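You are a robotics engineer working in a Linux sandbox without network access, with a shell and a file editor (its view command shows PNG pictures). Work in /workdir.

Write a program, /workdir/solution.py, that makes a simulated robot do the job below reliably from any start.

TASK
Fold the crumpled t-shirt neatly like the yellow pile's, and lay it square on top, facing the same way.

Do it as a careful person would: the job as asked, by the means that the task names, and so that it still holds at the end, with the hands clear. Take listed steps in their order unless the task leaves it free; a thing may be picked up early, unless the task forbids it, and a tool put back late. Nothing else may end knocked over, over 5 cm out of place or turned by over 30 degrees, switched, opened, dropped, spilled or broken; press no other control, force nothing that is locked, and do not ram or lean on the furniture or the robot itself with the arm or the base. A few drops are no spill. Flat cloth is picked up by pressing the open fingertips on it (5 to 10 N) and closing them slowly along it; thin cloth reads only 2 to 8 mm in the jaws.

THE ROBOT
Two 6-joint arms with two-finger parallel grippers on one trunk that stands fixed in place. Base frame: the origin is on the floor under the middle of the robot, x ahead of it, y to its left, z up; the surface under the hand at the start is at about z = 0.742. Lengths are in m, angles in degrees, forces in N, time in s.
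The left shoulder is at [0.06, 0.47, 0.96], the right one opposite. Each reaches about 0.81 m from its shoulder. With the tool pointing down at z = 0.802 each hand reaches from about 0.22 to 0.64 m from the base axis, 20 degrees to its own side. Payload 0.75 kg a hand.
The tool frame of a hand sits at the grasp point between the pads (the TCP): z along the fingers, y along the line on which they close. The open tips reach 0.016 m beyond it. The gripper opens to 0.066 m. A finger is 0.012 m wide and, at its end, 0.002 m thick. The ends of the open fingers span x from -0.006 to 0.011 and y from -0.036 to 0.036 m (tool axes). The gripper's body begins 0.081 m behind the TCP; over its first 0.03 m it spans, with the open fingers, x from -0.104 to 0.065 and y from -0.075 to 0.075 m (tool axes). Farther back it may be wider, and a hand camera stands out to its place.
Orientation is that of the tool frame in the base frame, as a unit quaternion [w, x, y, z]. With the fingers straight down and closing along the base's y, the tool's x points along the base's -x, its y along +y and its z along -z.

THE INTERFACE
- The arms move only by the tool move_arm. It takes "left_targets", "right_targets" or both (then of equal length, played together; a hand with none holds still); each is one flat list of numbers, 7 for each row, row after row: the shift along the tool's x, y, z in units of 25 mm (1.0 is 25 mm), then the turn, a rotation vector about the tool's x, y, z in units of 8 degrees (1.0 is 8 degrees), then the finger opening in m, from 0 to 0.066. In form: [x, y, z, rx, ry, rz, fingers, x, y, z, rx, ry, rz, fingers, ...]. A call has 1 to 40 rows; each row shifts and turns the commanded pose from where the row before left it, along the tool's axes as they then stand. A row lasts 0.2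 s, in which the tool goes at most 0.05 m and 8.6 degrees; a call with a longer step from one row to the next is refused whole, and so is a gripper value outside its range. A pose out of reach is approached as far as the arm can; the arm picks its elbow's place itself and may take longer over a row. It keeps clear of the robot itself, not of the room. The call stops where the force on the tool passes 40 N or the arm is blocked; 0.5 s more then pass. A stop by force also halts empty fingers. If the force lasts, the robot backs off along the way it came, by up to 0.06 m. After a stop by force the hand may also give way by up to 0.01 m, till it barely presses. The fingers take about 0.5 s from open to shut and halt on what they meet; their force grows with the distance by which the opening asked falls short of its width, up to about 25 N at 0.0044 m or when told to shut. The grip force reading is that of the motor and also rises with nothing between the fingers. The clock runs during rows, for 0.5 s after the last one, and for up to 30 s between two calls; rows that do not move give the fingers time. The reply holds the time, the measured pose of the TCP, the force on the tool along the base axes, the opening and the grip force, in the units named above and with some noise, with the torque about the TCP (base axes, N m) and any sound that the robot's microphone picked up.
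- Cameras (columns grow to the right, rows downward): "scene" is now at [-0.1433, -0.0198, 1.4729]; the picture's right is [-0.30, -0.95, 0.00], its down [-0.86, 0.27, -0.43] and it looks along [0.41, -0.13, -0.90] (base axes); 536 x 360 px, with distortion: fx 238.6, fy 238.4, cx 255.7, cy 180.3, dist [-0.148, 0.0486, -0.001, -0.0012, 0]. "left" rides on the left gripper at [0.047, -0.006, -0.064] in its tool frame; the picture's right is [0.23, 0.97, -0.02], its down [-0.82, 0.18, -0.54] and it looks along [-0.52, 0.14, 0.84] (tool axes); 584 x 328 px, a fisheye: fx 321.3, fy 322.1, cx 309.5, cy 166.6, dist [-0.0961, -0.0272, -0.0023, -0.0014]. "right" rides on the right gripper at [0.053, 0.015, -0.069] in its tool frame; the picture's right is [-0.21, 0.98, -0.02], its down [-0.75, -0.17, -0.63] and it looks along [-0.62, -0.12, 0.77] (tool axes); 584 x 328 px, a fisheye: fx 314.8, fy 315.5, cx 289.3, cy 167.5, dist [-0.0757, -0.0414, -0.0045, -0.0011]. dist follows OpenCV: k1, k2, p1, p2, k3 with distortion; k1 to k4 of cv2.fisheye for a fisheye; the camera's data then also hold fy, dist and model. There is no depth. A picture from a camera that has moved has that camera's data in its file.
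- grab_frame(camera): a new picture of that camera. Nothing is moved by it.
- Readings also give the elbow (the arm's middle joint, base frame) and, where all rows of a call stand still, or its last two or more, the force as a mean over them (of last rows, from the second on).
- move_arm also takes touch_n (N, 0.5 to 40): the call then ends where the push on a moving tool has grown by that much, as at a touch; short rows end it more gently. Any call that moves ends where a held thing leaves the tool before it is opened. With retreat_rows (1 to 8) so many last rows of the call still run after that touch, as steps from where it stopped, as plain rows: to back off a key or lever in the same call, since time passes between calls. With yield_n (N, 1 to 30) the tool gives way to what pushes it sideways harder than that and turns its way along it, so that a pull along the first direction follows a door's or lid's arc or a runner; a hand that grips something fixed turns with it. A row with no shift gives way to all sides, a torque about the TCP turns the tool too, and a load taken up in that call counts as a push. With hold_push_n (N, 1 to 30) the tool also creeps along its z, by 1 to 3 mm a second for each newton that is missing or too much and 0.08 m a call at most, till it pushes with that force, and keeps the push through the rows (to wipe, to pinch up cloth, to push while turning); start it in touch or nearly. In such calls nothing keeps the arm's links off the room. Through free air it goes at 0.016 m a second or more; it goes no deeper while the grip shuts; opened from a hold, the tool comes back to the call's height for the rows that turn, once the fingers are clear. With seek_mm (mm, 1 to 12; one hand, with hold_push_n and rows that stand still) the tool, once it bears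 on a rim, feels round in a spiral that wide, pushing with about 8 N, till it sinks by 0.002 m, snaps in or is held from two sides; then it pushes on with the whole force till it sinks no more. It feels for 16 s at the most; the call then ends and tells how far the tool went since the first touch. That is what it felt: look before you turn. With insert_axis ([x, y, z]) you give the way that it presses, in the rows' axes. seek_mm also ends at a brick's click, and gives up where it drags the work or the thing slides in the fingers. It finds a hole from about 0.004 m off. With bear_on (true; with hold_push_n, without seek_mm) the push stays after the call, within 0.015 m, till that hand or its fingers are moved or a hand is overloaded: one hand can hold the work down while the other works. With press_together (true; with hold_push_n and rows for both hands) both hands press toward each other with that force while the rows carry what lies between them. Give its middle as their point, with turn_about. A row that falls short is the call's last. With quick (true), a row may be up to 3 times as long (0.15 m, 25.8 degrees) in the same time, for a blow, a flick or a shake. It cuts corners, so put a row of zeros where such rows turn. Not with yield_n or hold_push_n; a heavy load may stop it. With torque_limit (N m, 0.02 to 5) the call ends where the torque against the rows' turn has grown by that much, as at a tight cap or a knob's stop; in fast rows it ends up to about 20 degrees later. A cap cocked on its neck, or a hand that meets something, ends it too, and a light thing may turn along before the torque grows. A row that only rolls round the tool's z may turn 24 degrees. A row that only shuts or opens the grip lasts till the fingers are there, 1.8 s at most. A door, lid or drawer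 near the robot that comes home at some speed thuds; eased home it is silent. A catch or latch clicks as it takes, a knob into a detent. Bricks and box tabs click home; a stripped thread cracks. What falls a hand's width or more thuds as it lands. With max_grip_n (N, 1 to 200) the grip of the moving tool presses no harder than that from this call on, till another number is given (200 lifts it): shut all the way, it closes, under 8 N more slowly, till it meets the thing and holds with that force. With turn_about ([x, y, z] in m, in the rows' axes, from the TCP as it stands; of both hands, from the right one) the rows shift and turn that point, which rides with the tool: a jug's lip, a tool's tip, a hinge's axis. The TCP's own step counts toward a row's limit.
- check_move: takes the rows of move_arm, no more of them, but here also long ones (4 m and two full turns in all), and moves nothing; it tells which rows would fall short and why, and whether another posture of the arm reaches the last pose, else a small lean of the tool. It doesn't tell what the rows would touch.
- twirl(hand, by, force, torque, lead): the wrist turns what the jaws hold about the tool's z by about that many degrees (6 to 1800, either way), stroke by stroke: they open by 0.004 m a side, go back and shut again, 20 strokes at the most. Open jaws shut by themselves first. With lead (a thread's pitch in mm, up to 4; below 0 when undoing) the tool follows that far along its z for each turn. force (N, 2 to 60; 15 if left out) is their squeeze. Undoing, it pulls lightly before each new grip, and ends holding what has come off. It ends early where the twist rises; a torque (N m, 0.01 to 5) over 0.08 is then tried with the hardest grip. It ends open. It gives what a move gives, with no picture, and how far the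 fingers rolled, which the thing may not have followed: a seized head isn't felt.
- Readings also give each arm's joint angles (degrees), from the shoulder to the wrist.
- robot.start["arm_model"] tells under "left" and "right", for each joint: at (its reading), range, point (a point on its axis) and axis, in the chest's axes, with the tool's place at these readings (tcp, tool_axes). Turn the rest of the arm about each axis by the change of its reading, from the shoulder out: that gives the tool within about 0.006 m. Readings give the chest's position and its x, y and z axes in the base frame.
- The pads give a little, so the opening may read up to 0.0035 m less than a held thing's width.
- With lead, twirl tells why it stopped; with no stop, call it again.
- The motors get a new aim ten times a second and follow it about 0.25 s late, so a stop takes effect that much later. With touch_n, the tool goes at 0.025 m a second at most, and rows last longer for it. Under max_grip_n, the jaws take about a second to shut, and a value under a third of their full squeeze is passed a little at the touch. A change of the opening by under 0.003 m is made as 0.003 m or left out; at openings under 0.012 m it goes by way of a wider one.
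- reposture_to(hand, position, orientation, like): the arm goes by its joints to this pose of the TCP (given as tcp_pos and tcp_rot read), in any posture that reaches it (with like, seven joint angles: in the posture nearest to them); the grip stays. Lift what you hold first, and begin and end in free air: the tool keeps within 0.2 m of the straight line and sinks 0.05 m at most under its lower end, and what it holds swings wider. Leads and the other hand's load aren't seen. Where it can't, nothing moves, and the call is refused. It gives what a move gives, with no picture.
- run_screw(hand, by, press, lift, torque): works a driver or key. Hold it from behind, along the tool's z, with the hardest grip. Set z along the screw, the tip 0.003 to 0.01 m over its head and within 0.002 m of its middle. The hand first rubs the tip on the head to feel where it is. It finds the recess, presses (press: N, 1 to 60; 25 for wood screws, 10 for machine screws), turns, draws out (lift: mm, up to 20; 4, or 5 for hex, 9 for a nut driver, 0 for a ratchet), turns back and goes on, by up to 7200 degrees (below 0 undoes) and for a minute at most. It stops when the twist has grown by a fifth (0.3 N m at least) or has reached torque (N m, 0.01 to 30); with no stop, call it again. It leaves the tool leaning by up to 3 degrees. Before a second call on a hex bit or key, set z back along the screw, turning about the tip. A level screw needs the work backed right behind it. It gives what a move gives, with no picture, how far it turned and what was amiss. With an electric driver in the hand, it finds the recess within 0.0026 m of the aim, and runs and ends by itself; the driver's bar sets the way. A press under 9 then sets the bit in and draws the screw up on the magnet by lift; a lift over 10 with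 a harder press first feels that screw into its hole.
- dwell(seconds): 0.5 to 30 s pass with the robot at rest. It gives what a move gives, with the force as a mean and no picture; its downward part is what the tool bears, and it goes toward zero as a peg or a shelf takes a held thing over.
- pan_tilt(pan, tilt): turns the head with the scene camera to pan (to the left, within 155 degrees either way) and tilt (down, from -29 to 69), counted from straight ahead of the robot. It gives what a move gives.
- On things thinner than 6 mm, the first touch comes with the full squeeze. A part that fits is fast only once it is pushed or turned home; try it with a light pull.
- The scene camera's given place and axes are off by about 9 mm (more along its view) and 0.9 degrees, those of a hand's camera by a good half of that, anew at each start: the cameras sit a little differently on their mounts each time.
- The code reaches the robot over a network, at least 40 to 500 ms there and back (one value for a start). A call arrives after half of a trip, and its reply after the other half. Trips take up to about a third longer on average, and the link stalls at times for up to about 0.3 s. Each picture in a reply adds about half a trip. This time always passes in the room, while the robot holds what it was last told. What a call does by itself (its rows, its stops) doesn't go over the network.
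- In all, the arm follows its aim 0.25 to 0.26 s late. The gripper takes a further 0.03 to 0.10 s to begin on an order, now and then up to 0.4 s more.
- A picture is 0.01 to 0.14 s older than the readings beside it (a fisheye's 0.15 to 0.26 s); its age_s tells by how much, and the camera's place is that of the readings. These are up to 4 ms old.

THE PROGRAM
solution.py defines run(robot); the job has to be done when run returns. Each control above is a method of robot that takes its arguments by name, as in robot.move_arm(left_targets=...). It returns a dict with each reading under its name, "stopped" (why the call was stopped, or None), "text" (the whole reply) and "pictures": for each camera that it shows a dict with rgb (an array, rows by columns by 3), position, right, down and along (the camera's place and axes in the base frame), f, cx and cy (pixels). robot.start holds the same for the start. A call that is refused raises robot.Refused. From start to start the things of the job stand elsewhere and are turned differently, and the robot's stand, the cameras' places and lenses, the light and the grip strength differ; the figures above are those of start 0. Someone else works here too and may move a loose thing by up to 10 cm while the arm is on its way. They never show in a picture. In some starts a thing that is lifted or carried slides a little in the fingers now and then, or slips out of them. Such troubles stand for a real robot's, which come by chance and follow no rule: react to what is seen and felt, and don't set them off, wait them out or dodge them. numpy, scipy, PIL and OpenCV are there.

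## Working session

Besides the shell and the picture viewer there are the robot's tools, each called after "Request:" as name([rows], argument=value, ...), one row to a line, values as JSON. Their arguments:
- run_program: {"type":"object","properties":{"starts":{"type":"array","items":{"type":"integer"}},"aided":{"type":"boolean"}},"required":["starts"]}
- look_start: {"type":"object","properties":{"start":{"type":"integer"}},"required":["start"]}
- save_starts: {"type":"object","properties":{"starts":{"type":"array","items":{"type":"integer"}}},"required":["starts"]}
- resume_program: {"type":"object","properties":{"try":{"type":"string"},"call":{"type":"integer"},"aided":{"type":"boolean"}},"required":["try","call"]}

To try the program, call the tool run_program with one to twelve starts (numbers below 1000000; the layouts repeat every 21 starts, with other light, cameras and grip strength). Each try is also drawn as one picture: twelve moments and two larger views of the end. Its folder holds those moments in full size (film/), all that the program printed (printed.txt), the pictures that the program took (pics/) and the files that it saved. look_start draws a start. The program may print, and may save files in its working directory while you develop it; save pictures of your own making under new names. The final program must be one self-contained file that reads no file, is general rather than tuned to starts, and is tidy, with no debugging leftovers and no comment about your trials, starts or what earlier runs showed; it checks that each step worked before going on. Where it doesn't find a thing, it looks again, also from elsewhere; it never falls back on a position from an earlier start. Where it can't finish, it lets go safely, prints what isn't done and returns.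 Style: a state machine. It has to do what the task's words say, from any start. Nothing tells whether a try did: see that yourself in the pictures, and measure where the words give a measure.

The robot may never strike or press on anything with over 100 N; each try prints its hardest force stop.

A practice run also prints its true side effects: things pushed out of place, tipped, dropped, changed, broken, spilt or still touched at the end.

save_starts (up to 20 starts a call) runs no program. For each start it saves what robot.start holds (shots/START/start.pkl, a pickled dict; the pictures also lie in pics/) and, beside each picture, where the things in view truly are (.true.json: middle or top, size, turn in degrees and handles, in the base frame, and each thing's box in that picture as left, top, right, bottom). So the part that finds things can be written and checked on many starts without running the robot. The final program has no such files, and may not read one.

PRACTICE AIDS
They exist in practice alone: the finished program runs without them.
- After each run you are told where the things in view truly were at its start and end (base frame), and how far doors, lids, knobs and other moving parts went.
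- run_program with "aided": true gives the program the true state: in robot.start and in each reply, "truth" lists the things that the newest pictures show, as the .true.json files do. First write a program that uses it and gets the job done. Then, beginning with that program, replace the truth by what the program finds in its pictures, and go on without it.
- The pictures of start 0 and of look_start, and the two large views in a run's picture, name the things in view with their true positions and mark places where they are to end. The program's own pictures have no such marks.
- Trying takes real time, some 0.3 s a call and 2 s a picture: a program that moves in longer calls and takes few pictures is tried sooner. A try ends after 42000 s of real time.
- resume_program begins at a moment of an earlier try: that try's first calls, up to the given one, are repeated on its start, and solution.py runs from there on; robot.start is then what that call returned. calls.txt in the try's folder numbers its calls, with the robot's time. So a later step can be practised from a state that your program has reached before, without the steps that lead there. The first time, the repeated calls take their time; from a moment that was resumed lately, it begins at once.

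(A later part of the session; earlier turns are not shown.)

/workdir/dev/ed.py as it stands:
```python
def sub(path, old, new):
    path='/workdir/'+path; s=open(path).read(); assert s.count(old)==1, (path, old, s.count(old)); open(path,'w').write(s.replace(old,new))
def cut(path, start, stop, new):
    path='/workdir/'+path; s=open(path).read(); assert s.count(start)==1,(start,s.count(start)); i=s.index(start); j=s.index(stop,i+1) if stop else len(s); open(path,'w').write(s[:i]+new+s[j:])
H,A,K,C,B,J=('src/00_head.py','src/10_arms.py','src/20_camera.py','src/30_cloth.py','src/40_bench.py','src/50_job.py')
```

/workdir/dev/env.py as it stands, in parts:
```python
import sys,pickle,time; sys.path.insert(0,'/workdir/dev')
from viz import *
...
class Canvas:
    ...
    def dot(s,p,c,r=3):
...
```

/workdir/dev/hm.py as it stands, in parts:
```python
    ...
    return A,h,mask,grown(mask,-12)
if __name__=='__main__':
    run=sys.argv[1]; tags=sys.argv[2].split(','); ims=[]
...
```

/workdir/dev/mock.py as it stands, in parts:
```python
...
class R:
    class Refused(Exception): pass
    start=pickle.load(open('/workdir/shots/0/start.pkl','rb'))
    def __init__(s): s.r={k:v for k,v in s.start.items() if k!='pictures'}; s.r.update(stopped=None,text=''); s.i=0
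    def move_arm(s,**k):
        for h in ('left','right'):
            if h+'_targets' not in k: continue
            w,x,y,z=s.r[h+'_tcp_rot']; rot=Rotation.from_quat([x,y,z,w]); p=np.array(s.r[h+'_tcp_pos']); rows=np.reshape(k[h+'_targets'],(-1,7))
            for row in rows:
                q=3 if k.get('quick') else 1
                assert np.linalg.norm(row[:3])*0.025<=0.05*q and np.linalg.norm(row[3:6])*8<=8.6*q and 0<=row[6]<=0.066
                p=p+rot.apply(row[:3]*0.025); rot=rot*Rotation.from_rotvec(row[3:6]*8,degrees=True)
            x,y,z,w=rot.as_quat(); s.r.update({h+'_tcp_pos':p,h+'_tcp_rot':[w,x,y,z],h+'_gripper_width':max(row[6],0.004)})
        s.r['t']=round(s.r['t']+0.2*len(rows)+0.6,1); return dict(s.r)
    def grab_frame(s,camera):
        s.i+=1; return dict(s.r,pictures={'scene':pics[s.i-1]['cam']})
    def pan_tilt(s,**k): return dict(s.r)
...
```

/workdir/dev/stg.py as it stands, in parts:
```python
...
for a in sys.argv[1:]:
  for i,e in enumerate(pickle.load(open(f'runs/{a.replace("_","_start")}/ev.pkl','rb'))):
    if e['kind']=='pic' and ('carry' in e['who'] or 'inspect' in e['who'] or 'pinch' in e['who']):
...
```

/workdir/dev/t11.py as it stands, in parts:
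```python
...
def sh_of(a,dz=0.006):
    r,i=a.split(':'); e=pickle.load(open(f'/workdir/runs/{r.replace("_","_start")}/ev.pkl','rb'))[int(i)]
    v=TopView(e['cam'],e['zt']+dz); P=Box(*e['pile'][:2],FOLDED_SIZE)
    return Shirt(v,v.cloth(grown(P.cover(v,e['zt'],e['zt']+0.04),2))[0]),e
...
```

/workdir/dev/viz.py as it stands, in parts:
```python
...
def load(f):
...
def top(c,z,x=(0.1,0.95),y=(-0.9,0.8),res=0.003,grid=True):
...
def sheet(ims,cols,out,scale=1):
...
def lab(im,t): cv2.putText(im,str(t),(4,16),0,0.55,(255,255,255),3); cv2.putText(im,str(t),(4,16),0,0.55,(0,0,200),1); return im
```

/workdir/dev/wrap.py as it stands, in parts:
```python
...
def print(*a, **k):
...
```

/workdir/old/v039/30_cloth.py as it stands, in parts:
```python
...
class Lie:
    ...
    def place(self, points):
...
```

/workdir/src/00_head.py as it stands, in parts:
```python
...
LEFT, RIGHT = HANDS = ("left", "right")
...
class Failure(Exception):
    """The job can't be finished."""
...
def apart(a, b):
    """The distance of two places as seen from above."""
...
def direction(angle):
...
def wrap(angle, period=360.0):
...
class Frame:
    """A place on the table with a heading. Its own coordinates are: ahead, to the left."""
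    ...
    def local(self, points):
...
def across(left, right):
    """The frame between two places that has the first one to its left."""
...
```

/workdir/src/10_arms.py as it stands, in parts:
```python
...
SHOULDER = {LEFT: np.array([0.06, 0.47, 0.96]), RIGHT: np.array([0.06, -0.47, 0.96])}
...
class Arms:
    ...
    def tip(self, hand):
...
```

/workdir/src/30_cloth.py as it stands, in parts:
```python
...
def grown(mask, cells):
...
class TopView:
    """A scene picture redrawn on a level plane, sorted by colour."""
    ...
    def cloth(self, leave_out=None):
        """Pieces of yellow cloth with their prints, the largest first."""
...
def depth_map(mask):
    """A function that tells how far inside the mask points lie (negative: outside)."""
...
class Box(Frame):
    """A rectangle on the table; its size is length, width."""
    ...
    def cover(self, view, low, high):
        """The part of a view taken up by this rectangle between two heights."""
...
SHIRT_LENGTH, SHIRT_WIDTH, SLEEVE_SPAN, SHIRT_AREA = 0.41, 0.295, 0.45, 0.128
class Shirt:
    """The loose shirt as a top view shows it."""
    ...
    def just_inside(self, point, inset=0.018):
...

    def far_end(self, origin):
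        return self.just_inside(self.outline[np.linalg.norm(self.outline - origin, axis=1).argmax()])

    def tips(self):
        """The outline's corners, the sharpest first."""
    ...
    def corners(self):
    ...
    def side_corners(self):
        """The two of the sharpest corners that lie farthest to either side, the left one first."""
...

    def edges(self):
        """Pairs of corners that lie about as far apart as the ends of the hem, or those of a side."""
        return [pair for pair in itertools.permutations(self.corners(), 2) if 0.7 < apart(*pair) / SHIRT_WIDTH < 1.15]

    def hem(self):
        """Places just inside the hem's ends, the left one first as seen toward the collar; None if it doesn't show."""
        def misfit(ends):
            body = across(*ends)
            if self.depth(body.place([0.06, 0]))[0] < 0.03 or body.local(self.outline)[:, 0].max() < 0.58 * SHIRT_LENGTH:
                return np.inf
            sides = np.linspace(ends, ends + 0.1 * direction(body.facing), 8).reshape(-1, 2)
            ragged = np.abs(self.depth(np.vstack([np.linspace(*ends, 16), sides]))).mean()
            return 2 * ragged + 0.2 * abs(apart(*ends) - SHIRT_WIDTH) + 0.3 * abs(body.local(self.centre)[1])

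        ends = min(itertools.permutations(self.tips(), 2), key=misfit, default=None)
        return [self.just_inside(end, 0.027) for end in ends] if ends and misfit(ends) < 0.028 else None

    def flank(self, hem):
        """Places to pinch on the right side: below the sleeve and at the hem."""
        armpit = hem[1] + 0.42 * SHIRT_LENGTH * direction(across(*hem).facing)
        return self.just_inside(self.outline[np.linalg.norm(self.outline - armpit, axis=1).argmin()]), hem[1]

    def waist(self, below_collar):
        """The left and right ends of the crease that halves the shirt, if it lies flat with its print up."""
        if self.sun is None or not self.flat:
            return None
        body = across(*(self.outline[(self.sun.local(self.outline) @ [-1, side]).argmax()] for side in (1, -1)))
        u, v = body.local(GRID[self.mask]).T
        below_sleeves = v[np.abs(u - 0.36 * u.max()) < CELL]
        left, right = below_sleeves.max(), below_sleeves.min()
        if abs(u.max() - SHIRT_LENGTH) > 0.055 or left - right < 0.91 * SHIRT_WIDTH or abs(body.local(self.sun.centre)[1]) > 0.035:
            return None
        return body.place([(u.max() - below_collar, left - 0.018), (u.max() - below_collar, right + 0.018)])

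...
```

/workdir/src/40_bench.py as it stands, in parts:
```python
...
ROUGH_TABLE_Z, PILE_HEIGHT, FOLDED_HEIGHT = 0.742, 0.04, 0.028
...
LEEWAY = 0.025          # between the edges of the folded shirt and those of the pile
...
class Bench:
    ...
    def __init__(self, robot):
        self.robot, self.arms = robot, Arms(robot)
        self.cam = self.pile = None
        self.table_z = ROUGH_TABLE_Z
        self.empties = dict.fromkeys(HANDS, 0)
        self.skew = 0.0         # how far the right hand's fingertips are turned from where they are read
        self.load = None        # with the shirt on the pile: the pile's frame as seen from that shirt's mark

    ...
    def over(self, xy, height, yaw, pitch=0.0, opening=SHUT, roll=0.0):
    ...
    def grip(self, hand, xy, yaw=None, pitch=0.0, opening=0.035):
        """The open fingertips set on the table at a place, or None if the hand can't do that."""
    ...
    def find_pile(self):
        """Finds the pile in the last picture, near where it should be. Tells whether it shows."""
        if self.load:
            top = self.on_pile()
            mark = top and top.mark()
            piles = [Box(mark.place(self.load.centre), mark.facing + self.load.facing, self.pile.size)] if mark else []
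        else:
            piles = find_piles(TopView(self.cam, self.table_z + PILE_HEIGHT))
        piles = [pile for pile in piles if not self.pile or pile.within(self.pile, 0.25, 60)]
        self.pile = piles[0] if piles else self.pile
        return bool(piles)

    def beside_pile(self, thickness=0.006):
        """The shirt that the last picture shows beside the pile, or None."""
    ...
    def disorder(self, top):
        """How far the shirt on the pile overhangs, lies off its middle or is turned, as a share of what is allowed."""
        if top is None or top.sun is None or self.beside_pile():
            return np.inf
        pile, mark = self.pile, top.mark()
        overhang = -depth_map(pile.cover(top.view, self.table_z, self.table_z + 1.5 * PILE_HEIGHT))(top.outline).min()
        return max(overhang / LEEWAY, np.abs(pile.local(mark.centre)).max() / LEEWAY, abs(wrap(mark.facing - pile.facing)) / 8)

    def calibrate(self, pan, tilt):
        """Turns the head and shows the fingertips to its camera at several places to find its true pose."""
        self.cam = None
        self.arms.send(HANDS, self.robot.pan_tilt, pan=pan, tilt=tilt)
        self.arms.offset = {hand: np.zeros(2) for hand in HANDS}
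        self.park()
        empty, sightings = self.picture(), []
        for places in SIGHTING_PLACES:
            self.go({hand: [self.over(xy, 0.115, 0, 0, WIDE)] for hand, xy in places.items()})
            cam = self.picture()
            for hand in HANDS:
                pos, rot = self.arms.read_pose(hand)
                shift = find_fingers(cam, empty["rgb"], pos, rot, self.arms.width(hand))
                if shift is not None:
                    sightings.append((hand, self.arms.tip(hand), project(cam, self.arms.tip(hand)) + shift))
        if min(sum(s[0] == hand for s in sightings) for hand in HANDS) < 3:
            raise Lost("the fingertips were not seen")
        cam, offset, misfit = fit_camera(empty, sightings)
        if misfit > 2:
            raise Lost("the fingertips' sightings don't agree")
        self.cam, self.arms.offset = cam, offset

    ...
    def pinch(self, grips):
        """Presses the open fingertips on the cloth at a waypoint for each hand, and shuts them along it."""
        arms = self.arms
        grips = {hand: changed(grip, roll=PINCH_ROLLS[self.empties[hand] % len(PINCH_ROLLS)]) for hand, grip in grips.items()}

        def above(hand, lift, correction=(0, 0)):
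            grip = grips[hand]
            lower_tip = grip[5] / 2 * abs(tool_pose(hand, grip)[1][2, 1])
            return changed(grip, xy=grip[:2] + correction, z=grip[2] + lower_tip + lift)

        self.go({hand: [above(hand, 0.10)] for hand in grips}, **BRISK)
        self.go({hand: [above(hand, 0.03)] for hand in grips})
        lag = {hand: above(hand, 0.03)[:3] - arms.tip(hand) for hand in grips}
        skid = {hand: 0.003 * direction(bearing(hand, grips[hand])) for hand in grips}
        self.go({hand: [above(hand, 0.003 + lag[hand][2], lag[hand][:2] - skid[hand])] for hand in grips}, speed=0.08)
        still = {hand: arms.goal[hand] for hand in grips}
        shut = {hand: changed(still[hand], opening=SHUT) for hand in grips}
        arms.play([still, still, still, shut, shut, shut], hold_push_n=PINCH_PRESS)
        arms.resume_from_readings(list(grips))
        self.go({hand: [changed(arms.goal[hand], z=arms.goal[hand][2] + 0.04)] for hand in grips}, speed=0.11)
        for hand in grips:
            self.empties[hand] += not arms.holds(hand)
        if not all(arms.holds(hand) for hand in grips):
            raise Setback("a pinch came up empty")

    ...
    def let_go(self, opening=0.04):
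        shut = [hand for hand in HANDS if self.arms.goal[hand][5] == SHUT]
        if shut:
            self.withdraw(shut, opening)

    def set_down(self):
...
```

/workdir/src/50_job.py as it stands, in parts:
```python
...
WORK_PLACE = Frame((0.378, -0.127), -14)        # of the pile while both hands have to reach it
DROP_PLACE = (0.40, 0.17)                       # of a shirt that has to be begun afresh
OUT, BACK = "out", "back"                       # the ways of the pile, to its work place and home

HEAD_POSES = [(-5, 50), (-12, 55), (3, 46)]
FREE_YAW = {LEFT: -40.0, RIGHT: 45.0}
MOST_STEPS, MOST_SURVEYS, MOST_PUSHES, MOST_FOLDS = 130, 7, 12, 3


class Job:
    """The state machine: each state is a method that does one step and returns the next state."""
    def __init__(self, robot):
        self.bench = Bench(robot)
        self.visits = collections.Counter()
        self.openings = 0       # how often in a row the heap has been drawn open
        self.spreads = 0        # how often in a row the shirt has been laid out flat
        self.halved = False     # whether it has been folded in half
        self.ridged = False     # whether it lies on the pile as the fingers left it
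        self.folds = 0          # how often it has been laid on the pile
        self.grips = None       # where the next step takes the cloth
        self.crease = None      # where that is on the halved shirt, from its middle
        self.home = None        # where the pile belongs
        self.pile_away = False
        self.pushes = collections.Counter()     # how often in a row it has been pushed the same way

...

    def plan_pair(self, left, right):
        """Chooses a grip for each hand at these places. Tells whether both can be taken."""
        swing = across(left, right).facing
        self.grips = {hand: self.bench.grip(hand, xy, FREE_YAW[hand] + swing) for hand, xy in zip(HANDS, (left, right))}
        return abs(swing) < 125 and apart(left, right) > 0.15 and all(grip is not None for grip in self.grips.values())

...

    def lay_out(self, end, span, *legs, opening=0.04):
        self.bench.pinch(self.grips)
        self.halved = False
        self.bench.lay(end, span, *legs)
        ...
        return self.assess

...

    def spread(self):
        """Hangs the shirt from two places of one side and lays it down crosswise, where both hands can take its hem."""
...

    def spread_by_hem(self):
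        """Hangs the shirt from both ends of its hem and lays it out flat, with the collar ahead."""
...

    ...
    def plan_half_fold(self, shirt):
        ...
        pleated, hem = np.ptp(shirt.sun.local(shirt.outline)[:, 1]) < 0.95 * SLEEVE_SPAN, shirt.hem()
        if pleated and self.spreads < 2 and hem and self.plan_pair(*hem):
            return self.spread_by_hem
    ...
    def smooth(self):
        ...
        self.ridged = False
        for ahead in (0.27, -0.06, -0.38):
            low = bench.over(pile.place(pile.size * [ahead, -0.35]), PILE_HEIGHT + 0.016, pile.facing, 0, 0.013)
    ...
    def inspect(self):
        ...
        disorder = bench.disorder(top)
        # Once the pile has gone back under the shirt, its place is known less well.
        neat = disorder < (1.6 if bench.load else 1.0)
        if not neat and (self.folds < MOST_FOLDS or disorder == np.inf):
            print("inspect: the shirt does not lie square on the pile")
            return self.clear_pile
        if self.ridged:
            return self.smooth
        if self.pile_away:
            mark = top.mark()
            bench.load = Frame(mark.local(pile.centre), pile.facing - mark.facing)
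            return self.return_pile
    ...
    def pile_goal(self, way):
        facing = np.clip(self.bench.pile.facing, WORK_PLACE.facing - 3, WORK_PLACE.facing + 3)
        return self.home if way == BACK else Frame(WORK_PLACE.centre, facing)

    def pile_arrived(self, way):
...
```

View /workdir/m1.png

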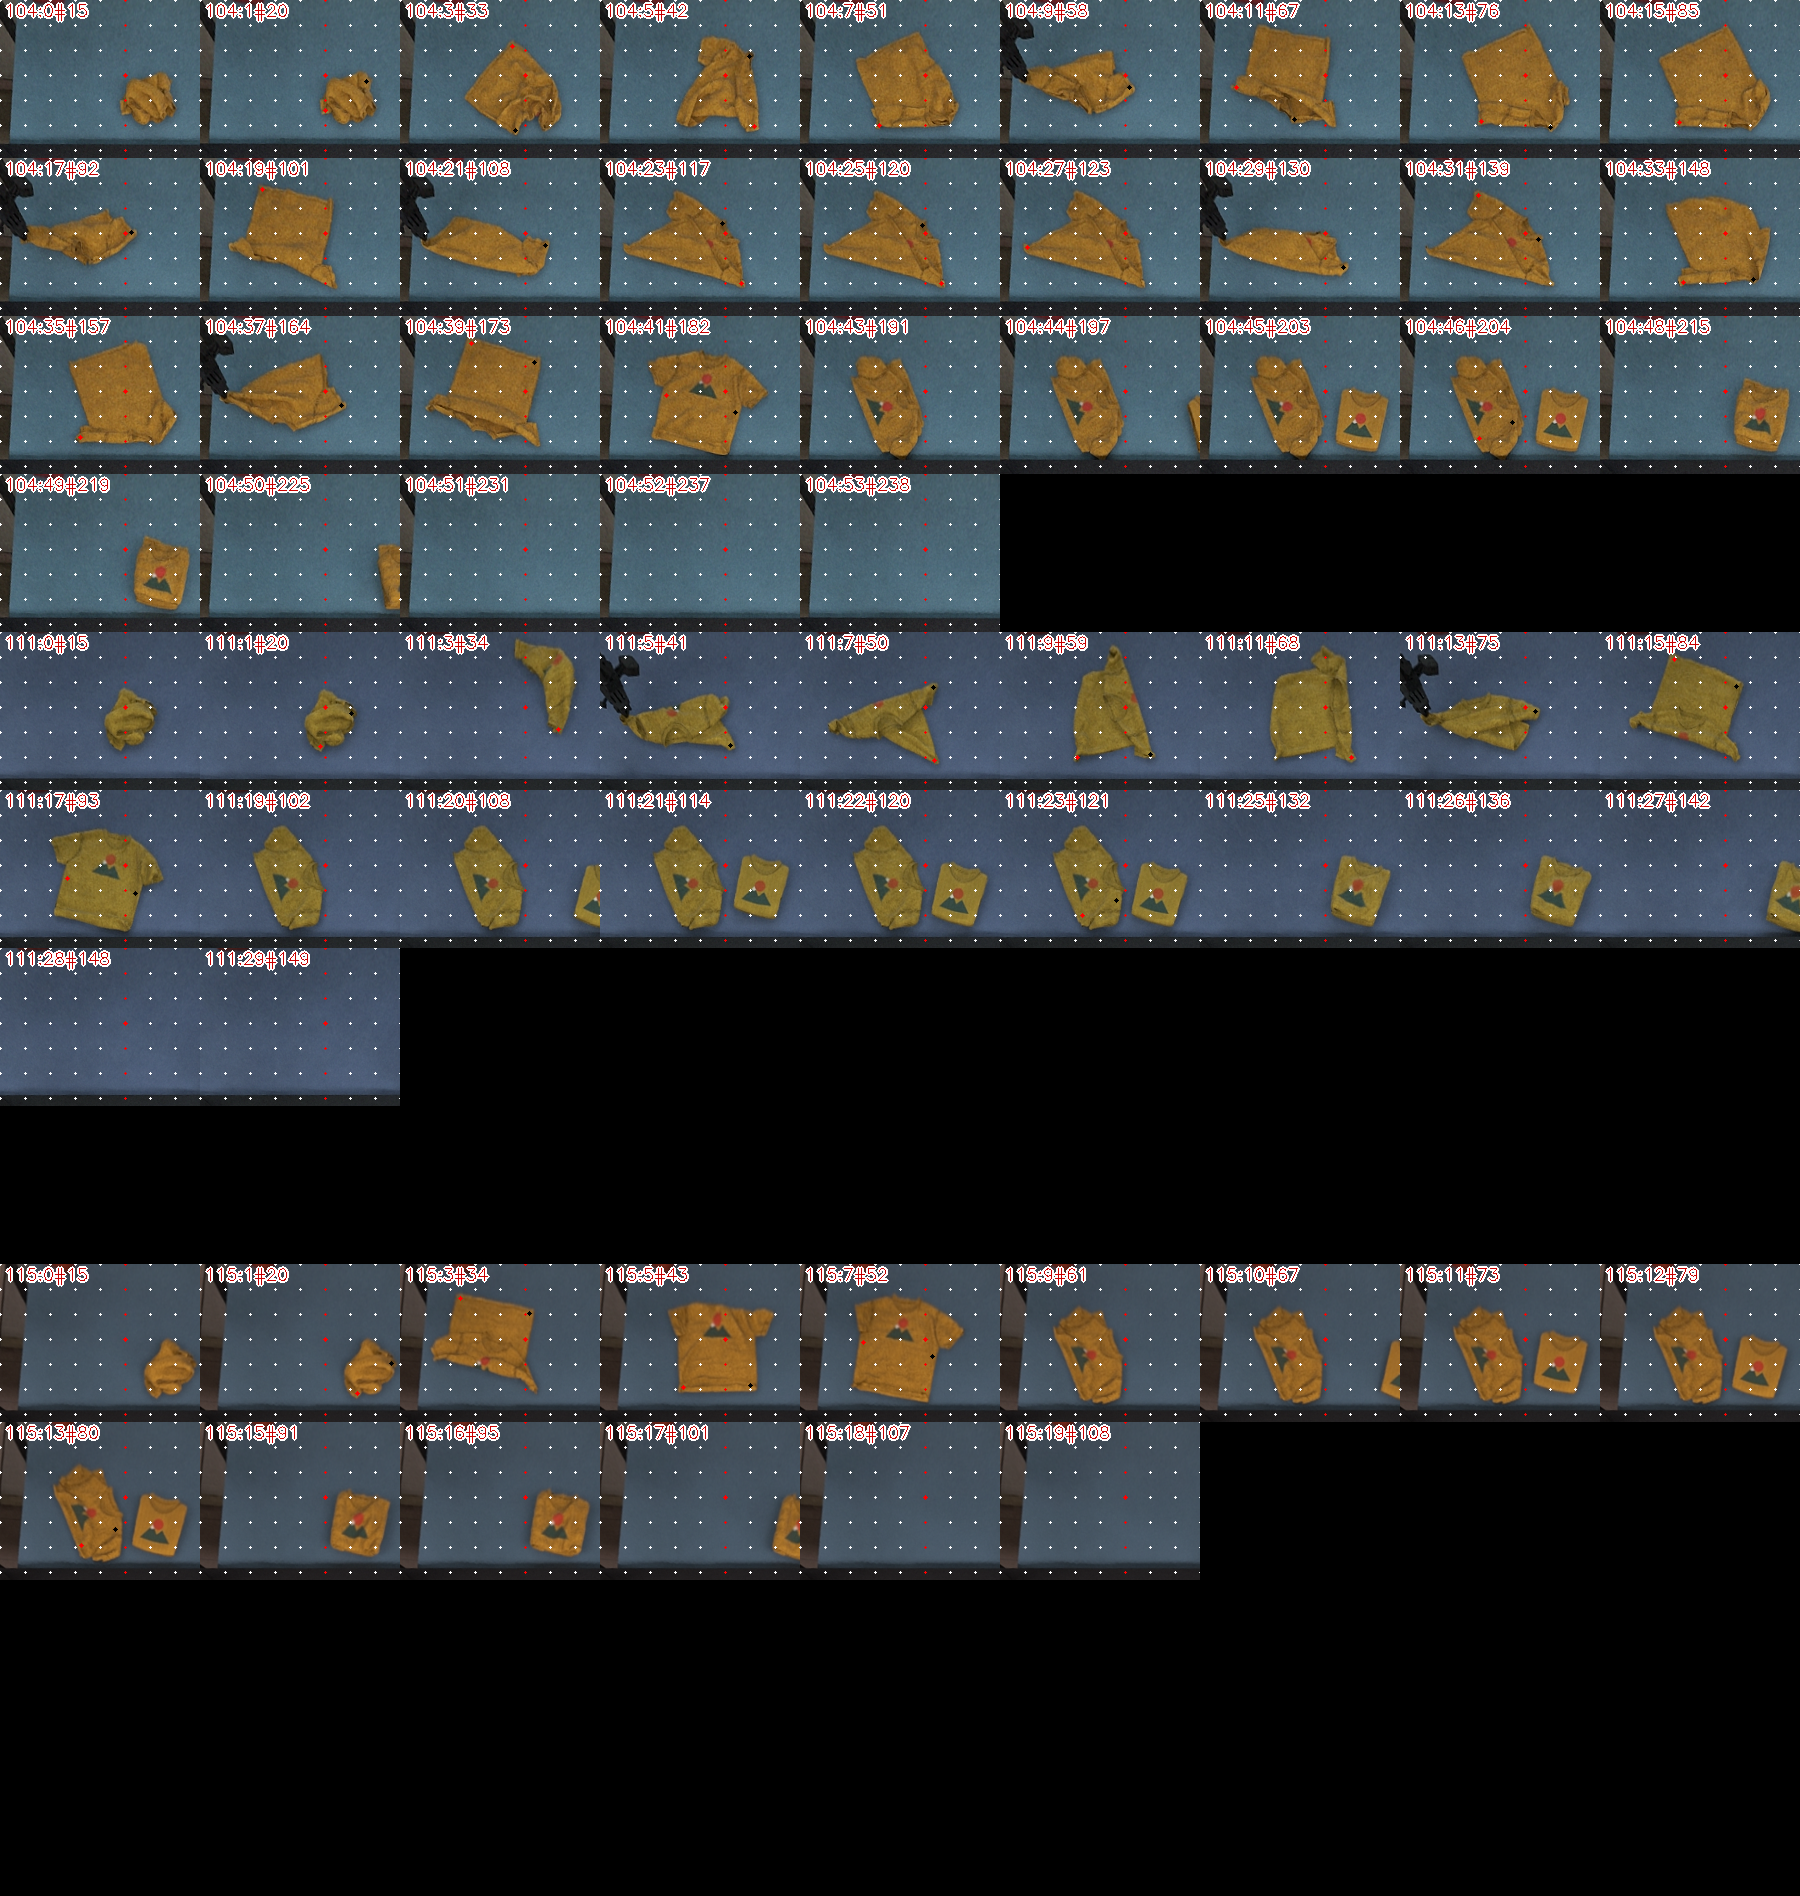

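```bash
cd /workdir && diff old/v040/30_cloth.py src/30_cloth.py; cat > dev/t25.py <<'EOF'
import sys; sys.path.insert(0,'/workdir/dev')
from env import *
def shirt_of(e):
    P=Box(*e['pile']); v=TopView(e['cam'],e['zt']+0.006); p=v.cloth(leave_out=grown(P.cover(v,e['zt'],e['zt']+0.04),2))
    return Shirt(v,p[0]) if p else None
if __name__=='__main__':
  for a in sys.argv[1:]:
    r,i=a.split(':'); e=pickle.load(open(f'runs/{r.replace("_","_start")}/ev.pkl','rb'))[int(i)]; sh=shirt_of(e)
    out=[]
    for ends in itertools.permutations(sh.tips(),2):
        body=across(*ends)
        if sh.depth(body.place([0.06,0]))[0]<0.03: continue
        sides=np.linspace(ends,ends+0.1*direction(body.facing),8).reshape(-1,2)
        rag=np.abs(sh.depth(np.vstack([np.linspace(*ends,16),sides]))).mean()
        out.append((round(2*rag+0.2*abs(apart(*ends)-SHIRT_WIDTH)+0.3*abs(body.local(sh.centre)[1]),3),round(rag,4),round(apart(*ends),3),round(body.local(sh.outline)[:,0].max(),3),round(body.facing),np.round(ends,2).tolist()))
    h=sh.hem()
    print(a,round(sh.area/SHIRT_AREA,2),h and np.round(h,3).tolist(),h and [[round(apart(p,SHOULDER[k]),3) for k in HANDS] for p in h],[float(x) if np.isscalar(x) else x for x in sorted(out)[0]] if out else None)
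EOF
python3 dev/t25.py 040_104:{3,7,11,13,15,19,33,35,39} 040_111:{7,9,11,15} 040_115:3
```

```text
195c195
<         pair = max(pairs, key=lambda p: 2 * abs(p[0][1] - p[1][1]) + np.linalg.norm(p[0] - p[1]))
---
>         pair = max(pairs, key=lambda p: abs(p[0][1] - p[1][1]) + 0.15 * apart(*p))
040_104:3 0.68 [[0.609, 0.052], [0.411, 0.214]] [[0.69, 0.757], [0.435, 0.768]] [0.013, 0.0061, 0.294, 0.344, -128.0, [[0.64, 0.06], [0.4, 0.24]]]
040_104:7 0.83 [[0.645, 0.038], [0.545, 0.252]] [[0.727, 0.775], [0.532, 0.87]] [0.018, 0.0053, 0.271, 0.386, -156.0, [[0.67, 0.03], [0.56, 0.28]]]
040_104:11 0.84 [[0.63, 0.005], [0.674, 0.254]] [[0.735, 0.742], [0.651, 0.949]] [0.021, 0.0075, 0.284, 0.359, 170.0, [[0.65, -0.01], [0.7, 0.27]]]
040_104:13 0.94 [[0.676, -0.01], [0.564, 0.227]] [[0.781, 0.769], [0.56, 0.86]] [0.01, 0.0047, 0.297, 0.423, -154.0, [[0.7, -0.01], [0.57, 0.25]]]
040_104:15 0.96 [[0.671, 0.001], [0.555, 0.237]] [[0.771, 0.771], [0.547, 0.863]] [0.012, 0.005, 0.299, 0.415, -154.0, [[0.7, -0.0], [0.56, 0.26]]]
040_104:19 0.81 [[0.616, -0.006], [0.668, 0.247]] [[0.732, 0.724], [0.647, 0.94]] [0.015, 0.0061, 0.29, 0.349, 170.0, [[0.64, -0.02], [0.69, 0.26]]]
040_104:33 0.88 None None [0.028, 0.009, 0.327, 0.39, -80.0, [[0.61, 0.24], [0.29, 0.18]]]
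040_104:35 0.98 [[0.671, -0.043], [0.599, 0.202]] [[0.798, 0.745], [0.602, 0.861]] [0.023, 0.008, 0.285, 0.414, -163.0, [[0.7, -0.05], [0.61, 0.22]]]
040_104:39 0.93 [[0.615, -0.037], [0.693, 0.216]] [[0.752, 0.704], [0.682, 0.933]] [0.012, 0.0046, 0.297, 0.364, 163.0, [[0.63, -0.06], [0.72, 0.23]]]
040_111:7 0.51 None None [0.056, 0.0152, 0.272, 0.305, -163.0, [[0.59, -0.04], [0.51, 0.22]]]
040_111:9 0.69 None None [0.049, 0.0125, 0.349, 0.311, 108.0, [[0.3, -0.12], [0.64, -0.01]]]
040_111:11 0.87 None None [0.044, 0.0155, 0.287, 0.399, -162.0, [[0.69, -0.07], [0.6, 0.2]]]
040_111:15 0.82 [[0.583, -0.042], [0.692, 0.205]] [[0.732, 0.675], [0.685, 0.924]] [0.018, 0.0057, 0.307, 0.338, 156.0, [[0.59, -0.07], [0.72, 0.21]]]
040_115:3 0.78 [[0.6, -0.01], [0.656, 0.256]] [[0.722, 0.709], [0.633, 0.94]] [0.016, 0.0062, 0.311, 0.32, 168.0, [[0.62, -0.03], [0.68, 0.27]]]
```

```bash
cd /workdir && head -c 600 dev/piles.json; echo; python3 - <<'EOF'
import sys; sys.path.insert(0,'/workdir/dev')
from env import *
out=[]
for d in sorted(glob.glob('runs/040_start*')):
    ev=pickle.load(open(d+'/ev.pkl','rb')); I=[i for i,e in enumerate(ev) if e['kind']=='pic' and 'inspect' in e['who'] and e['memo']['pile_away']]
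    out+= [f"{d.split('start')[1]}:{i}" for i in I[-2:]]
    h=ev[I[-1]]['memo']['home']; print(d,Box(*h[1:]).corners[:,0].min().round(3),h[1],round(h[2]))
open('/tmp/args','w').write(' '.join(out))
EOF
COLS=6 python3 dev/fin.py 040 only $(cat /tmp/args)
```

```text
{"0": [[0.323, -0.268], 7.0], "1": [[0.505, -0.301], -5.0], "2": [[0.445, -0.505], 2.0], "4": [[0.351, -0.306], -28.0], "5": [[0.386, -0.427], -3.0], "6": [[0.321, -0.427], -19.0], "8": [[0.424, -0.266], 34.0], "9": [[0.392, -0.302], 10.0], "10": [[0.323, -0.483], -24.0], "11": [[0.47, -0.344], -5.0], "12": [[0.4, -0.508], -2.0], "13": [[0.463, -0.258], -10.0], "14": [[0.465, -0.431], -15.0], "15": [[0.329, -0.289], 19.0], "16": [[0.339, -0.306], 4.0], "17": [[0.463, -0.401], -7.0], "18": [[0.403, -0.37], -6.0], "19": [[0.304, -0.479], -13.0]}
runs/040_start100 0.217 [ 0.339 -0.303] 5
runs/040_start101 0.337 [ 0.464 -0.399] -7
runs/040_start102 0.281 [ 0.401 -0.367] -6
runs/040_start103 0.171 [ 0.304 -0.476] -14
runs/040_start104 0.279 [ 0.422 -0.514] 30
runs/040_start107 0.331 [ 0.452 -0.507] 3
runs/040_start111 0.181 [ 0.322 -0.428] -19
runs/040_start112 0.402 [ 0.534 -0.308] 14
runs/040_start114 0.265 [ 0.394 -0.297] 10
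runs/040_start115 0.18 [ 0.323 -0.48 ] -24
runs/040_start118 0.336 [ 0.463 -0.253] -10
runs/040_start119 0.328 [ 0.462 -0.43 ] -15
```

View /workdir/m1.png

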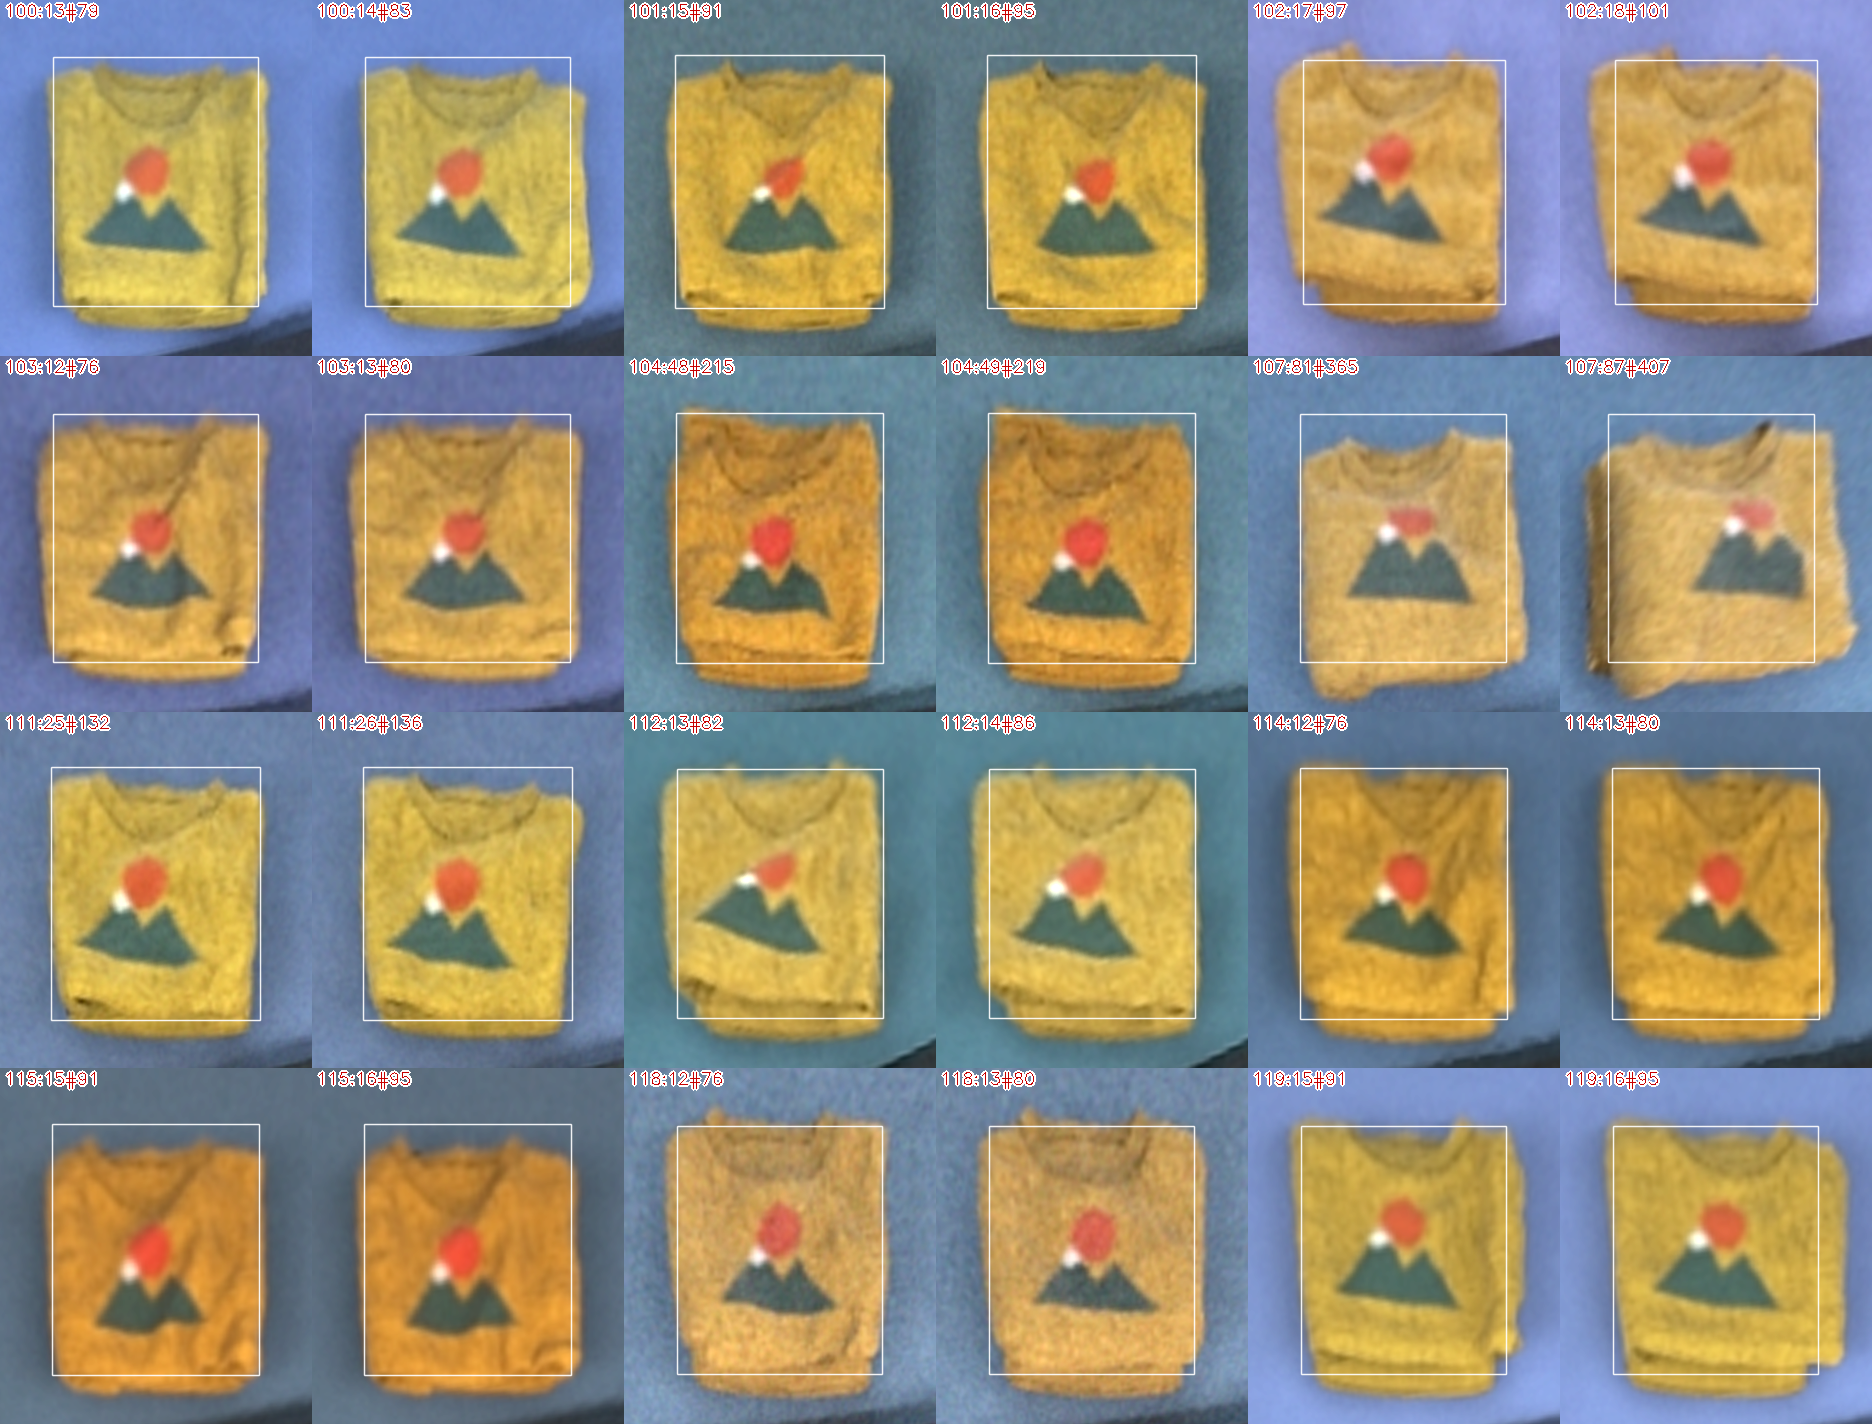

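```bash
cd /workdir && mkdir -p old/v045 && cp src/*.py old/v045/ && python3 - <<'EOF'
import sys; sys.path.insert(0,'dev')
from ed import *
# unfolding
cut(C,'    def edges(self):','    def hem(self):','')
cut(C,'    def flank(self, hem):','    def waist(','''    def right_cuff(self, hem):
        """The corner nearest to where the wearer's right sleeve should end."""
        cuff = across(*hem).place([0.6 * SHIRT_LENGTH, (1 if self.sun else -1) * SLEEVE_SPAN / 2])
        return min(self.corners(), key=lambda corner: apart(corner, cuff))

''')
sub(C,'''    def far_end(self, origin):''','''    def places_near(self, point, most=0.07):
        """A place to pinch and others along the edge around it, the nearest first."""
        others = [self.just_inside(xy) for xy in self.outline[::3] if apart(xy, point) < most]
        return sorted([point] + others, key=lambda xy: apart(xy, point))

    def far_end(self, origin):''')
cut(J,'    def plan_pair(self','    def lay_out(self','''    def plan_pair(self, shirt, left, right):
        """Chooses a grip for each hand at these places or close by. Tells whether both can be taken."""
        swing, self.grips = across(left, right).facing, {}
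        if abs(swing) > MOST_SWING:
            return False
        for hand, place in zip(HANDS, (left, right)):
            grips = (self.bench.grip(hand, xy, FREE_YAW[hand] + swing) for xy in shirt.places_near(place))
            self.grips[hand] = next((grip for grip in grips if grip is not None), None)
        return all(grip is not None for grip in self.grips.values()) and apart(*self.grips.values()) > 0.15

    def plan_unfolding(self, shirt):
        """Takes the hem or two corners if both hands can reach them, else one hand draws the shirt out by a cuff."""
        bench, hem = self.bench, None if shirt.heaped else shirt.hem()
        face_down = shirt.flat and not shirt.sun
        # A shirt that is taken by a far hem turns over.
        if hem and self.spreads < 4 and (self.plan_pair(shirt, *hem[::-1]) or not face_down and self.plan_pair(shirt, *hem)):
            return self.spread_by_hem
        if self.openings < (3 if shirt.heaped else 1) and not hem and self.plan_pair(shirt, *shirt.side_corners()):
            return self.open_heap
        untried = [xy for xy in shirt.corners() if all(apart(xy, place) > 0.07 for place in bench.let_go_at)]
        places = ([shirt.right_cuff(hem)] if hem else []) + untried + [shirt.centre]
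        for hand, state in ((LEFT, self.draw_out), (RIGHT, self.fetch)):
            for xy in itertools.chain.from_iterable(map(shirt.places_near, places)):
                self.grips = {hand: bench.grip(hand, xy)}
                if self.grips[hand] is not None:
                    return state
        raise Failure("the shirt lies out of reach")

''')
cut(J,'    def spread(self):','    def spread_by_hem(self):','')
sub(J,'hem and self.plan_pair(*hem):','hem and self.plan_pair(shirt, *hem):')
sub(J,'FREE_YAW = {LEFT: -40.0, RIGHT: 45.0}\n','FREE_YAW = {LEFT: -40.0, RIGHT: 45.0}\nMOST_SWING = 75         # with the line between the hands turned farther, the arms would meet\n')
sub(B,'''        self.skew = 0.0 ''','''        self.let_go_at = []     # where the hands last opened
        self.skew = 0.0 ''')
sub(B,'''        if shut:
            self.withdraw''','''        if shut:
            self.let_go_at = [self.arms.goal[hand] for hand in shut]
            self.withdraw''')
sub(B,'lag = {hand: above(hand, 0.03)[:3] - arms.tip(hand) for hand in grips}','lag = {hand: np.clip(above(hand, 0.03)[:3] - arms.tip(hand), -0.02, 0.02) for hand in grips}')
# a hidden print
sub(B,'''            piles = [Box(mark.place(self.load.centre), mark.facing + self.load.facing, self.pile.size)] if mark else []
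''','''            if not mark:
                return self.disorder(top) < 1
            piles = [Box(mark.place(self.load.centre), mark.facing + self.load.facing, self.pile.size)]
''')
cut(B,'        if top is None or top.sun is None or self.beside_pile():','    def calibrate(','''        if top is None or not (top.sun or self.load) or self.beside_pile():
            return np.inf
        pile, mark = self.pile, top.mark() or self.pile
        overhang = -depth_map(pile.cover(top.view, self.table_z, self.table_z + 1.5 * PILE_HEIGHT))(top.outline).min()
        worst = max(overhang / LEEWAY, np.abs(pile.local(mark.centre)).max() / LEEWAY, abs(wrap(mark.facing - pile.facing)) / 8)
        # Once the pile has been pushed with the shirt on it, its place is known less well.
        return worst / 1.6 if self.load else worst

''')
cut(J,'''        # Once the pile has gone back''','''        if not neat and''','''        neat = disorder < 1
''')
sub(J,'''        if self.ridged:
            return self.smooth
        if self.pile_away:
            mark = top.mark()
''','''        room_to_spread = -pile.local(top.outline)[:, 1].min() < (pile.size[1] + LEEWAY) / 2
        ridged, self.ridged = self.ridged, False
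        if ridged and room_to_spread:
            return self.smooth
        if self.pile_away:
            mark = top.mark() or pile
''')
sub(J,'''        self.ridged = False
        for ahead''','''        for ahead''')
# clear of the stand
sub(J,'''        return self.home if way == BACK else Frame(WORK_PLACE.centre, facing)
''','''        clearance = np.clip(STAND_CLEARANCE - self.home.corners[:, 0].min(), 0, 0.02)
        return Frame(self.home.centre + [clearance, 0], self.home.facing) if way == BACK else Frame(WORK_PLACE.centre, facing)
''')
sub(J,'''OUT, BACK =''','''STAND_CLEARANCE = 0.205                         # nearer than this x, the grown pile could touch the robot's stand
OUT, BACK =''')
EOF
cat > dev/t26.py <<'EOF'
# what plan_unfolding chooses on stored looks
import sys; sys.path.insert(0,'/workdir/dev')
from env import *
from t25 import shirt_of
class R: start=pickle.load(open('/workdir/shots/0/start.pkl','rb'))
ims=[]
for a in sys.argv[1:]:
    ev=pickle.load(open(f'runs/{a.replace("_","_start")}/ev.pkl','rb'))
    for i,e in enumerate(ev):
        if e['kind']!='pic' or 'assess' not in e['who'] or e['memo']['halved'] or e['memo']['pile_away']: continue
        sh=shirt_of(e)
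        if sh is None: continue
        j=Job(R); b=j.bench; b.table_z=e['zt']; b.pile=j.home=Box(*e['pile']); j.openings=e['memo']['openings']; j.spreads=0
        t=time.time(); st=j.plan_half_fold(sh) or j.plan_unfolding(sh); t=time.time()-t
        cv=Canvas(e['cam'],e['zt']+0.005,x=(0.17,0.80),y=(-0.3,0.5),res=0.004); lab(cv.im,f'{a[4:]}:{i} {st.__name__[:9]} {t:.1f}')
        for h,g in j.grips.items(): cv.dot(g[:2],(0,0,255) if h=='left' else (0,0,0),3)
        ims.append(cv.im)
sheet(ims,9,'m1.png')
EOF
python3 dev/t26.py 040_104 040_107 040_111 040_115
```

```text
(no output)
```

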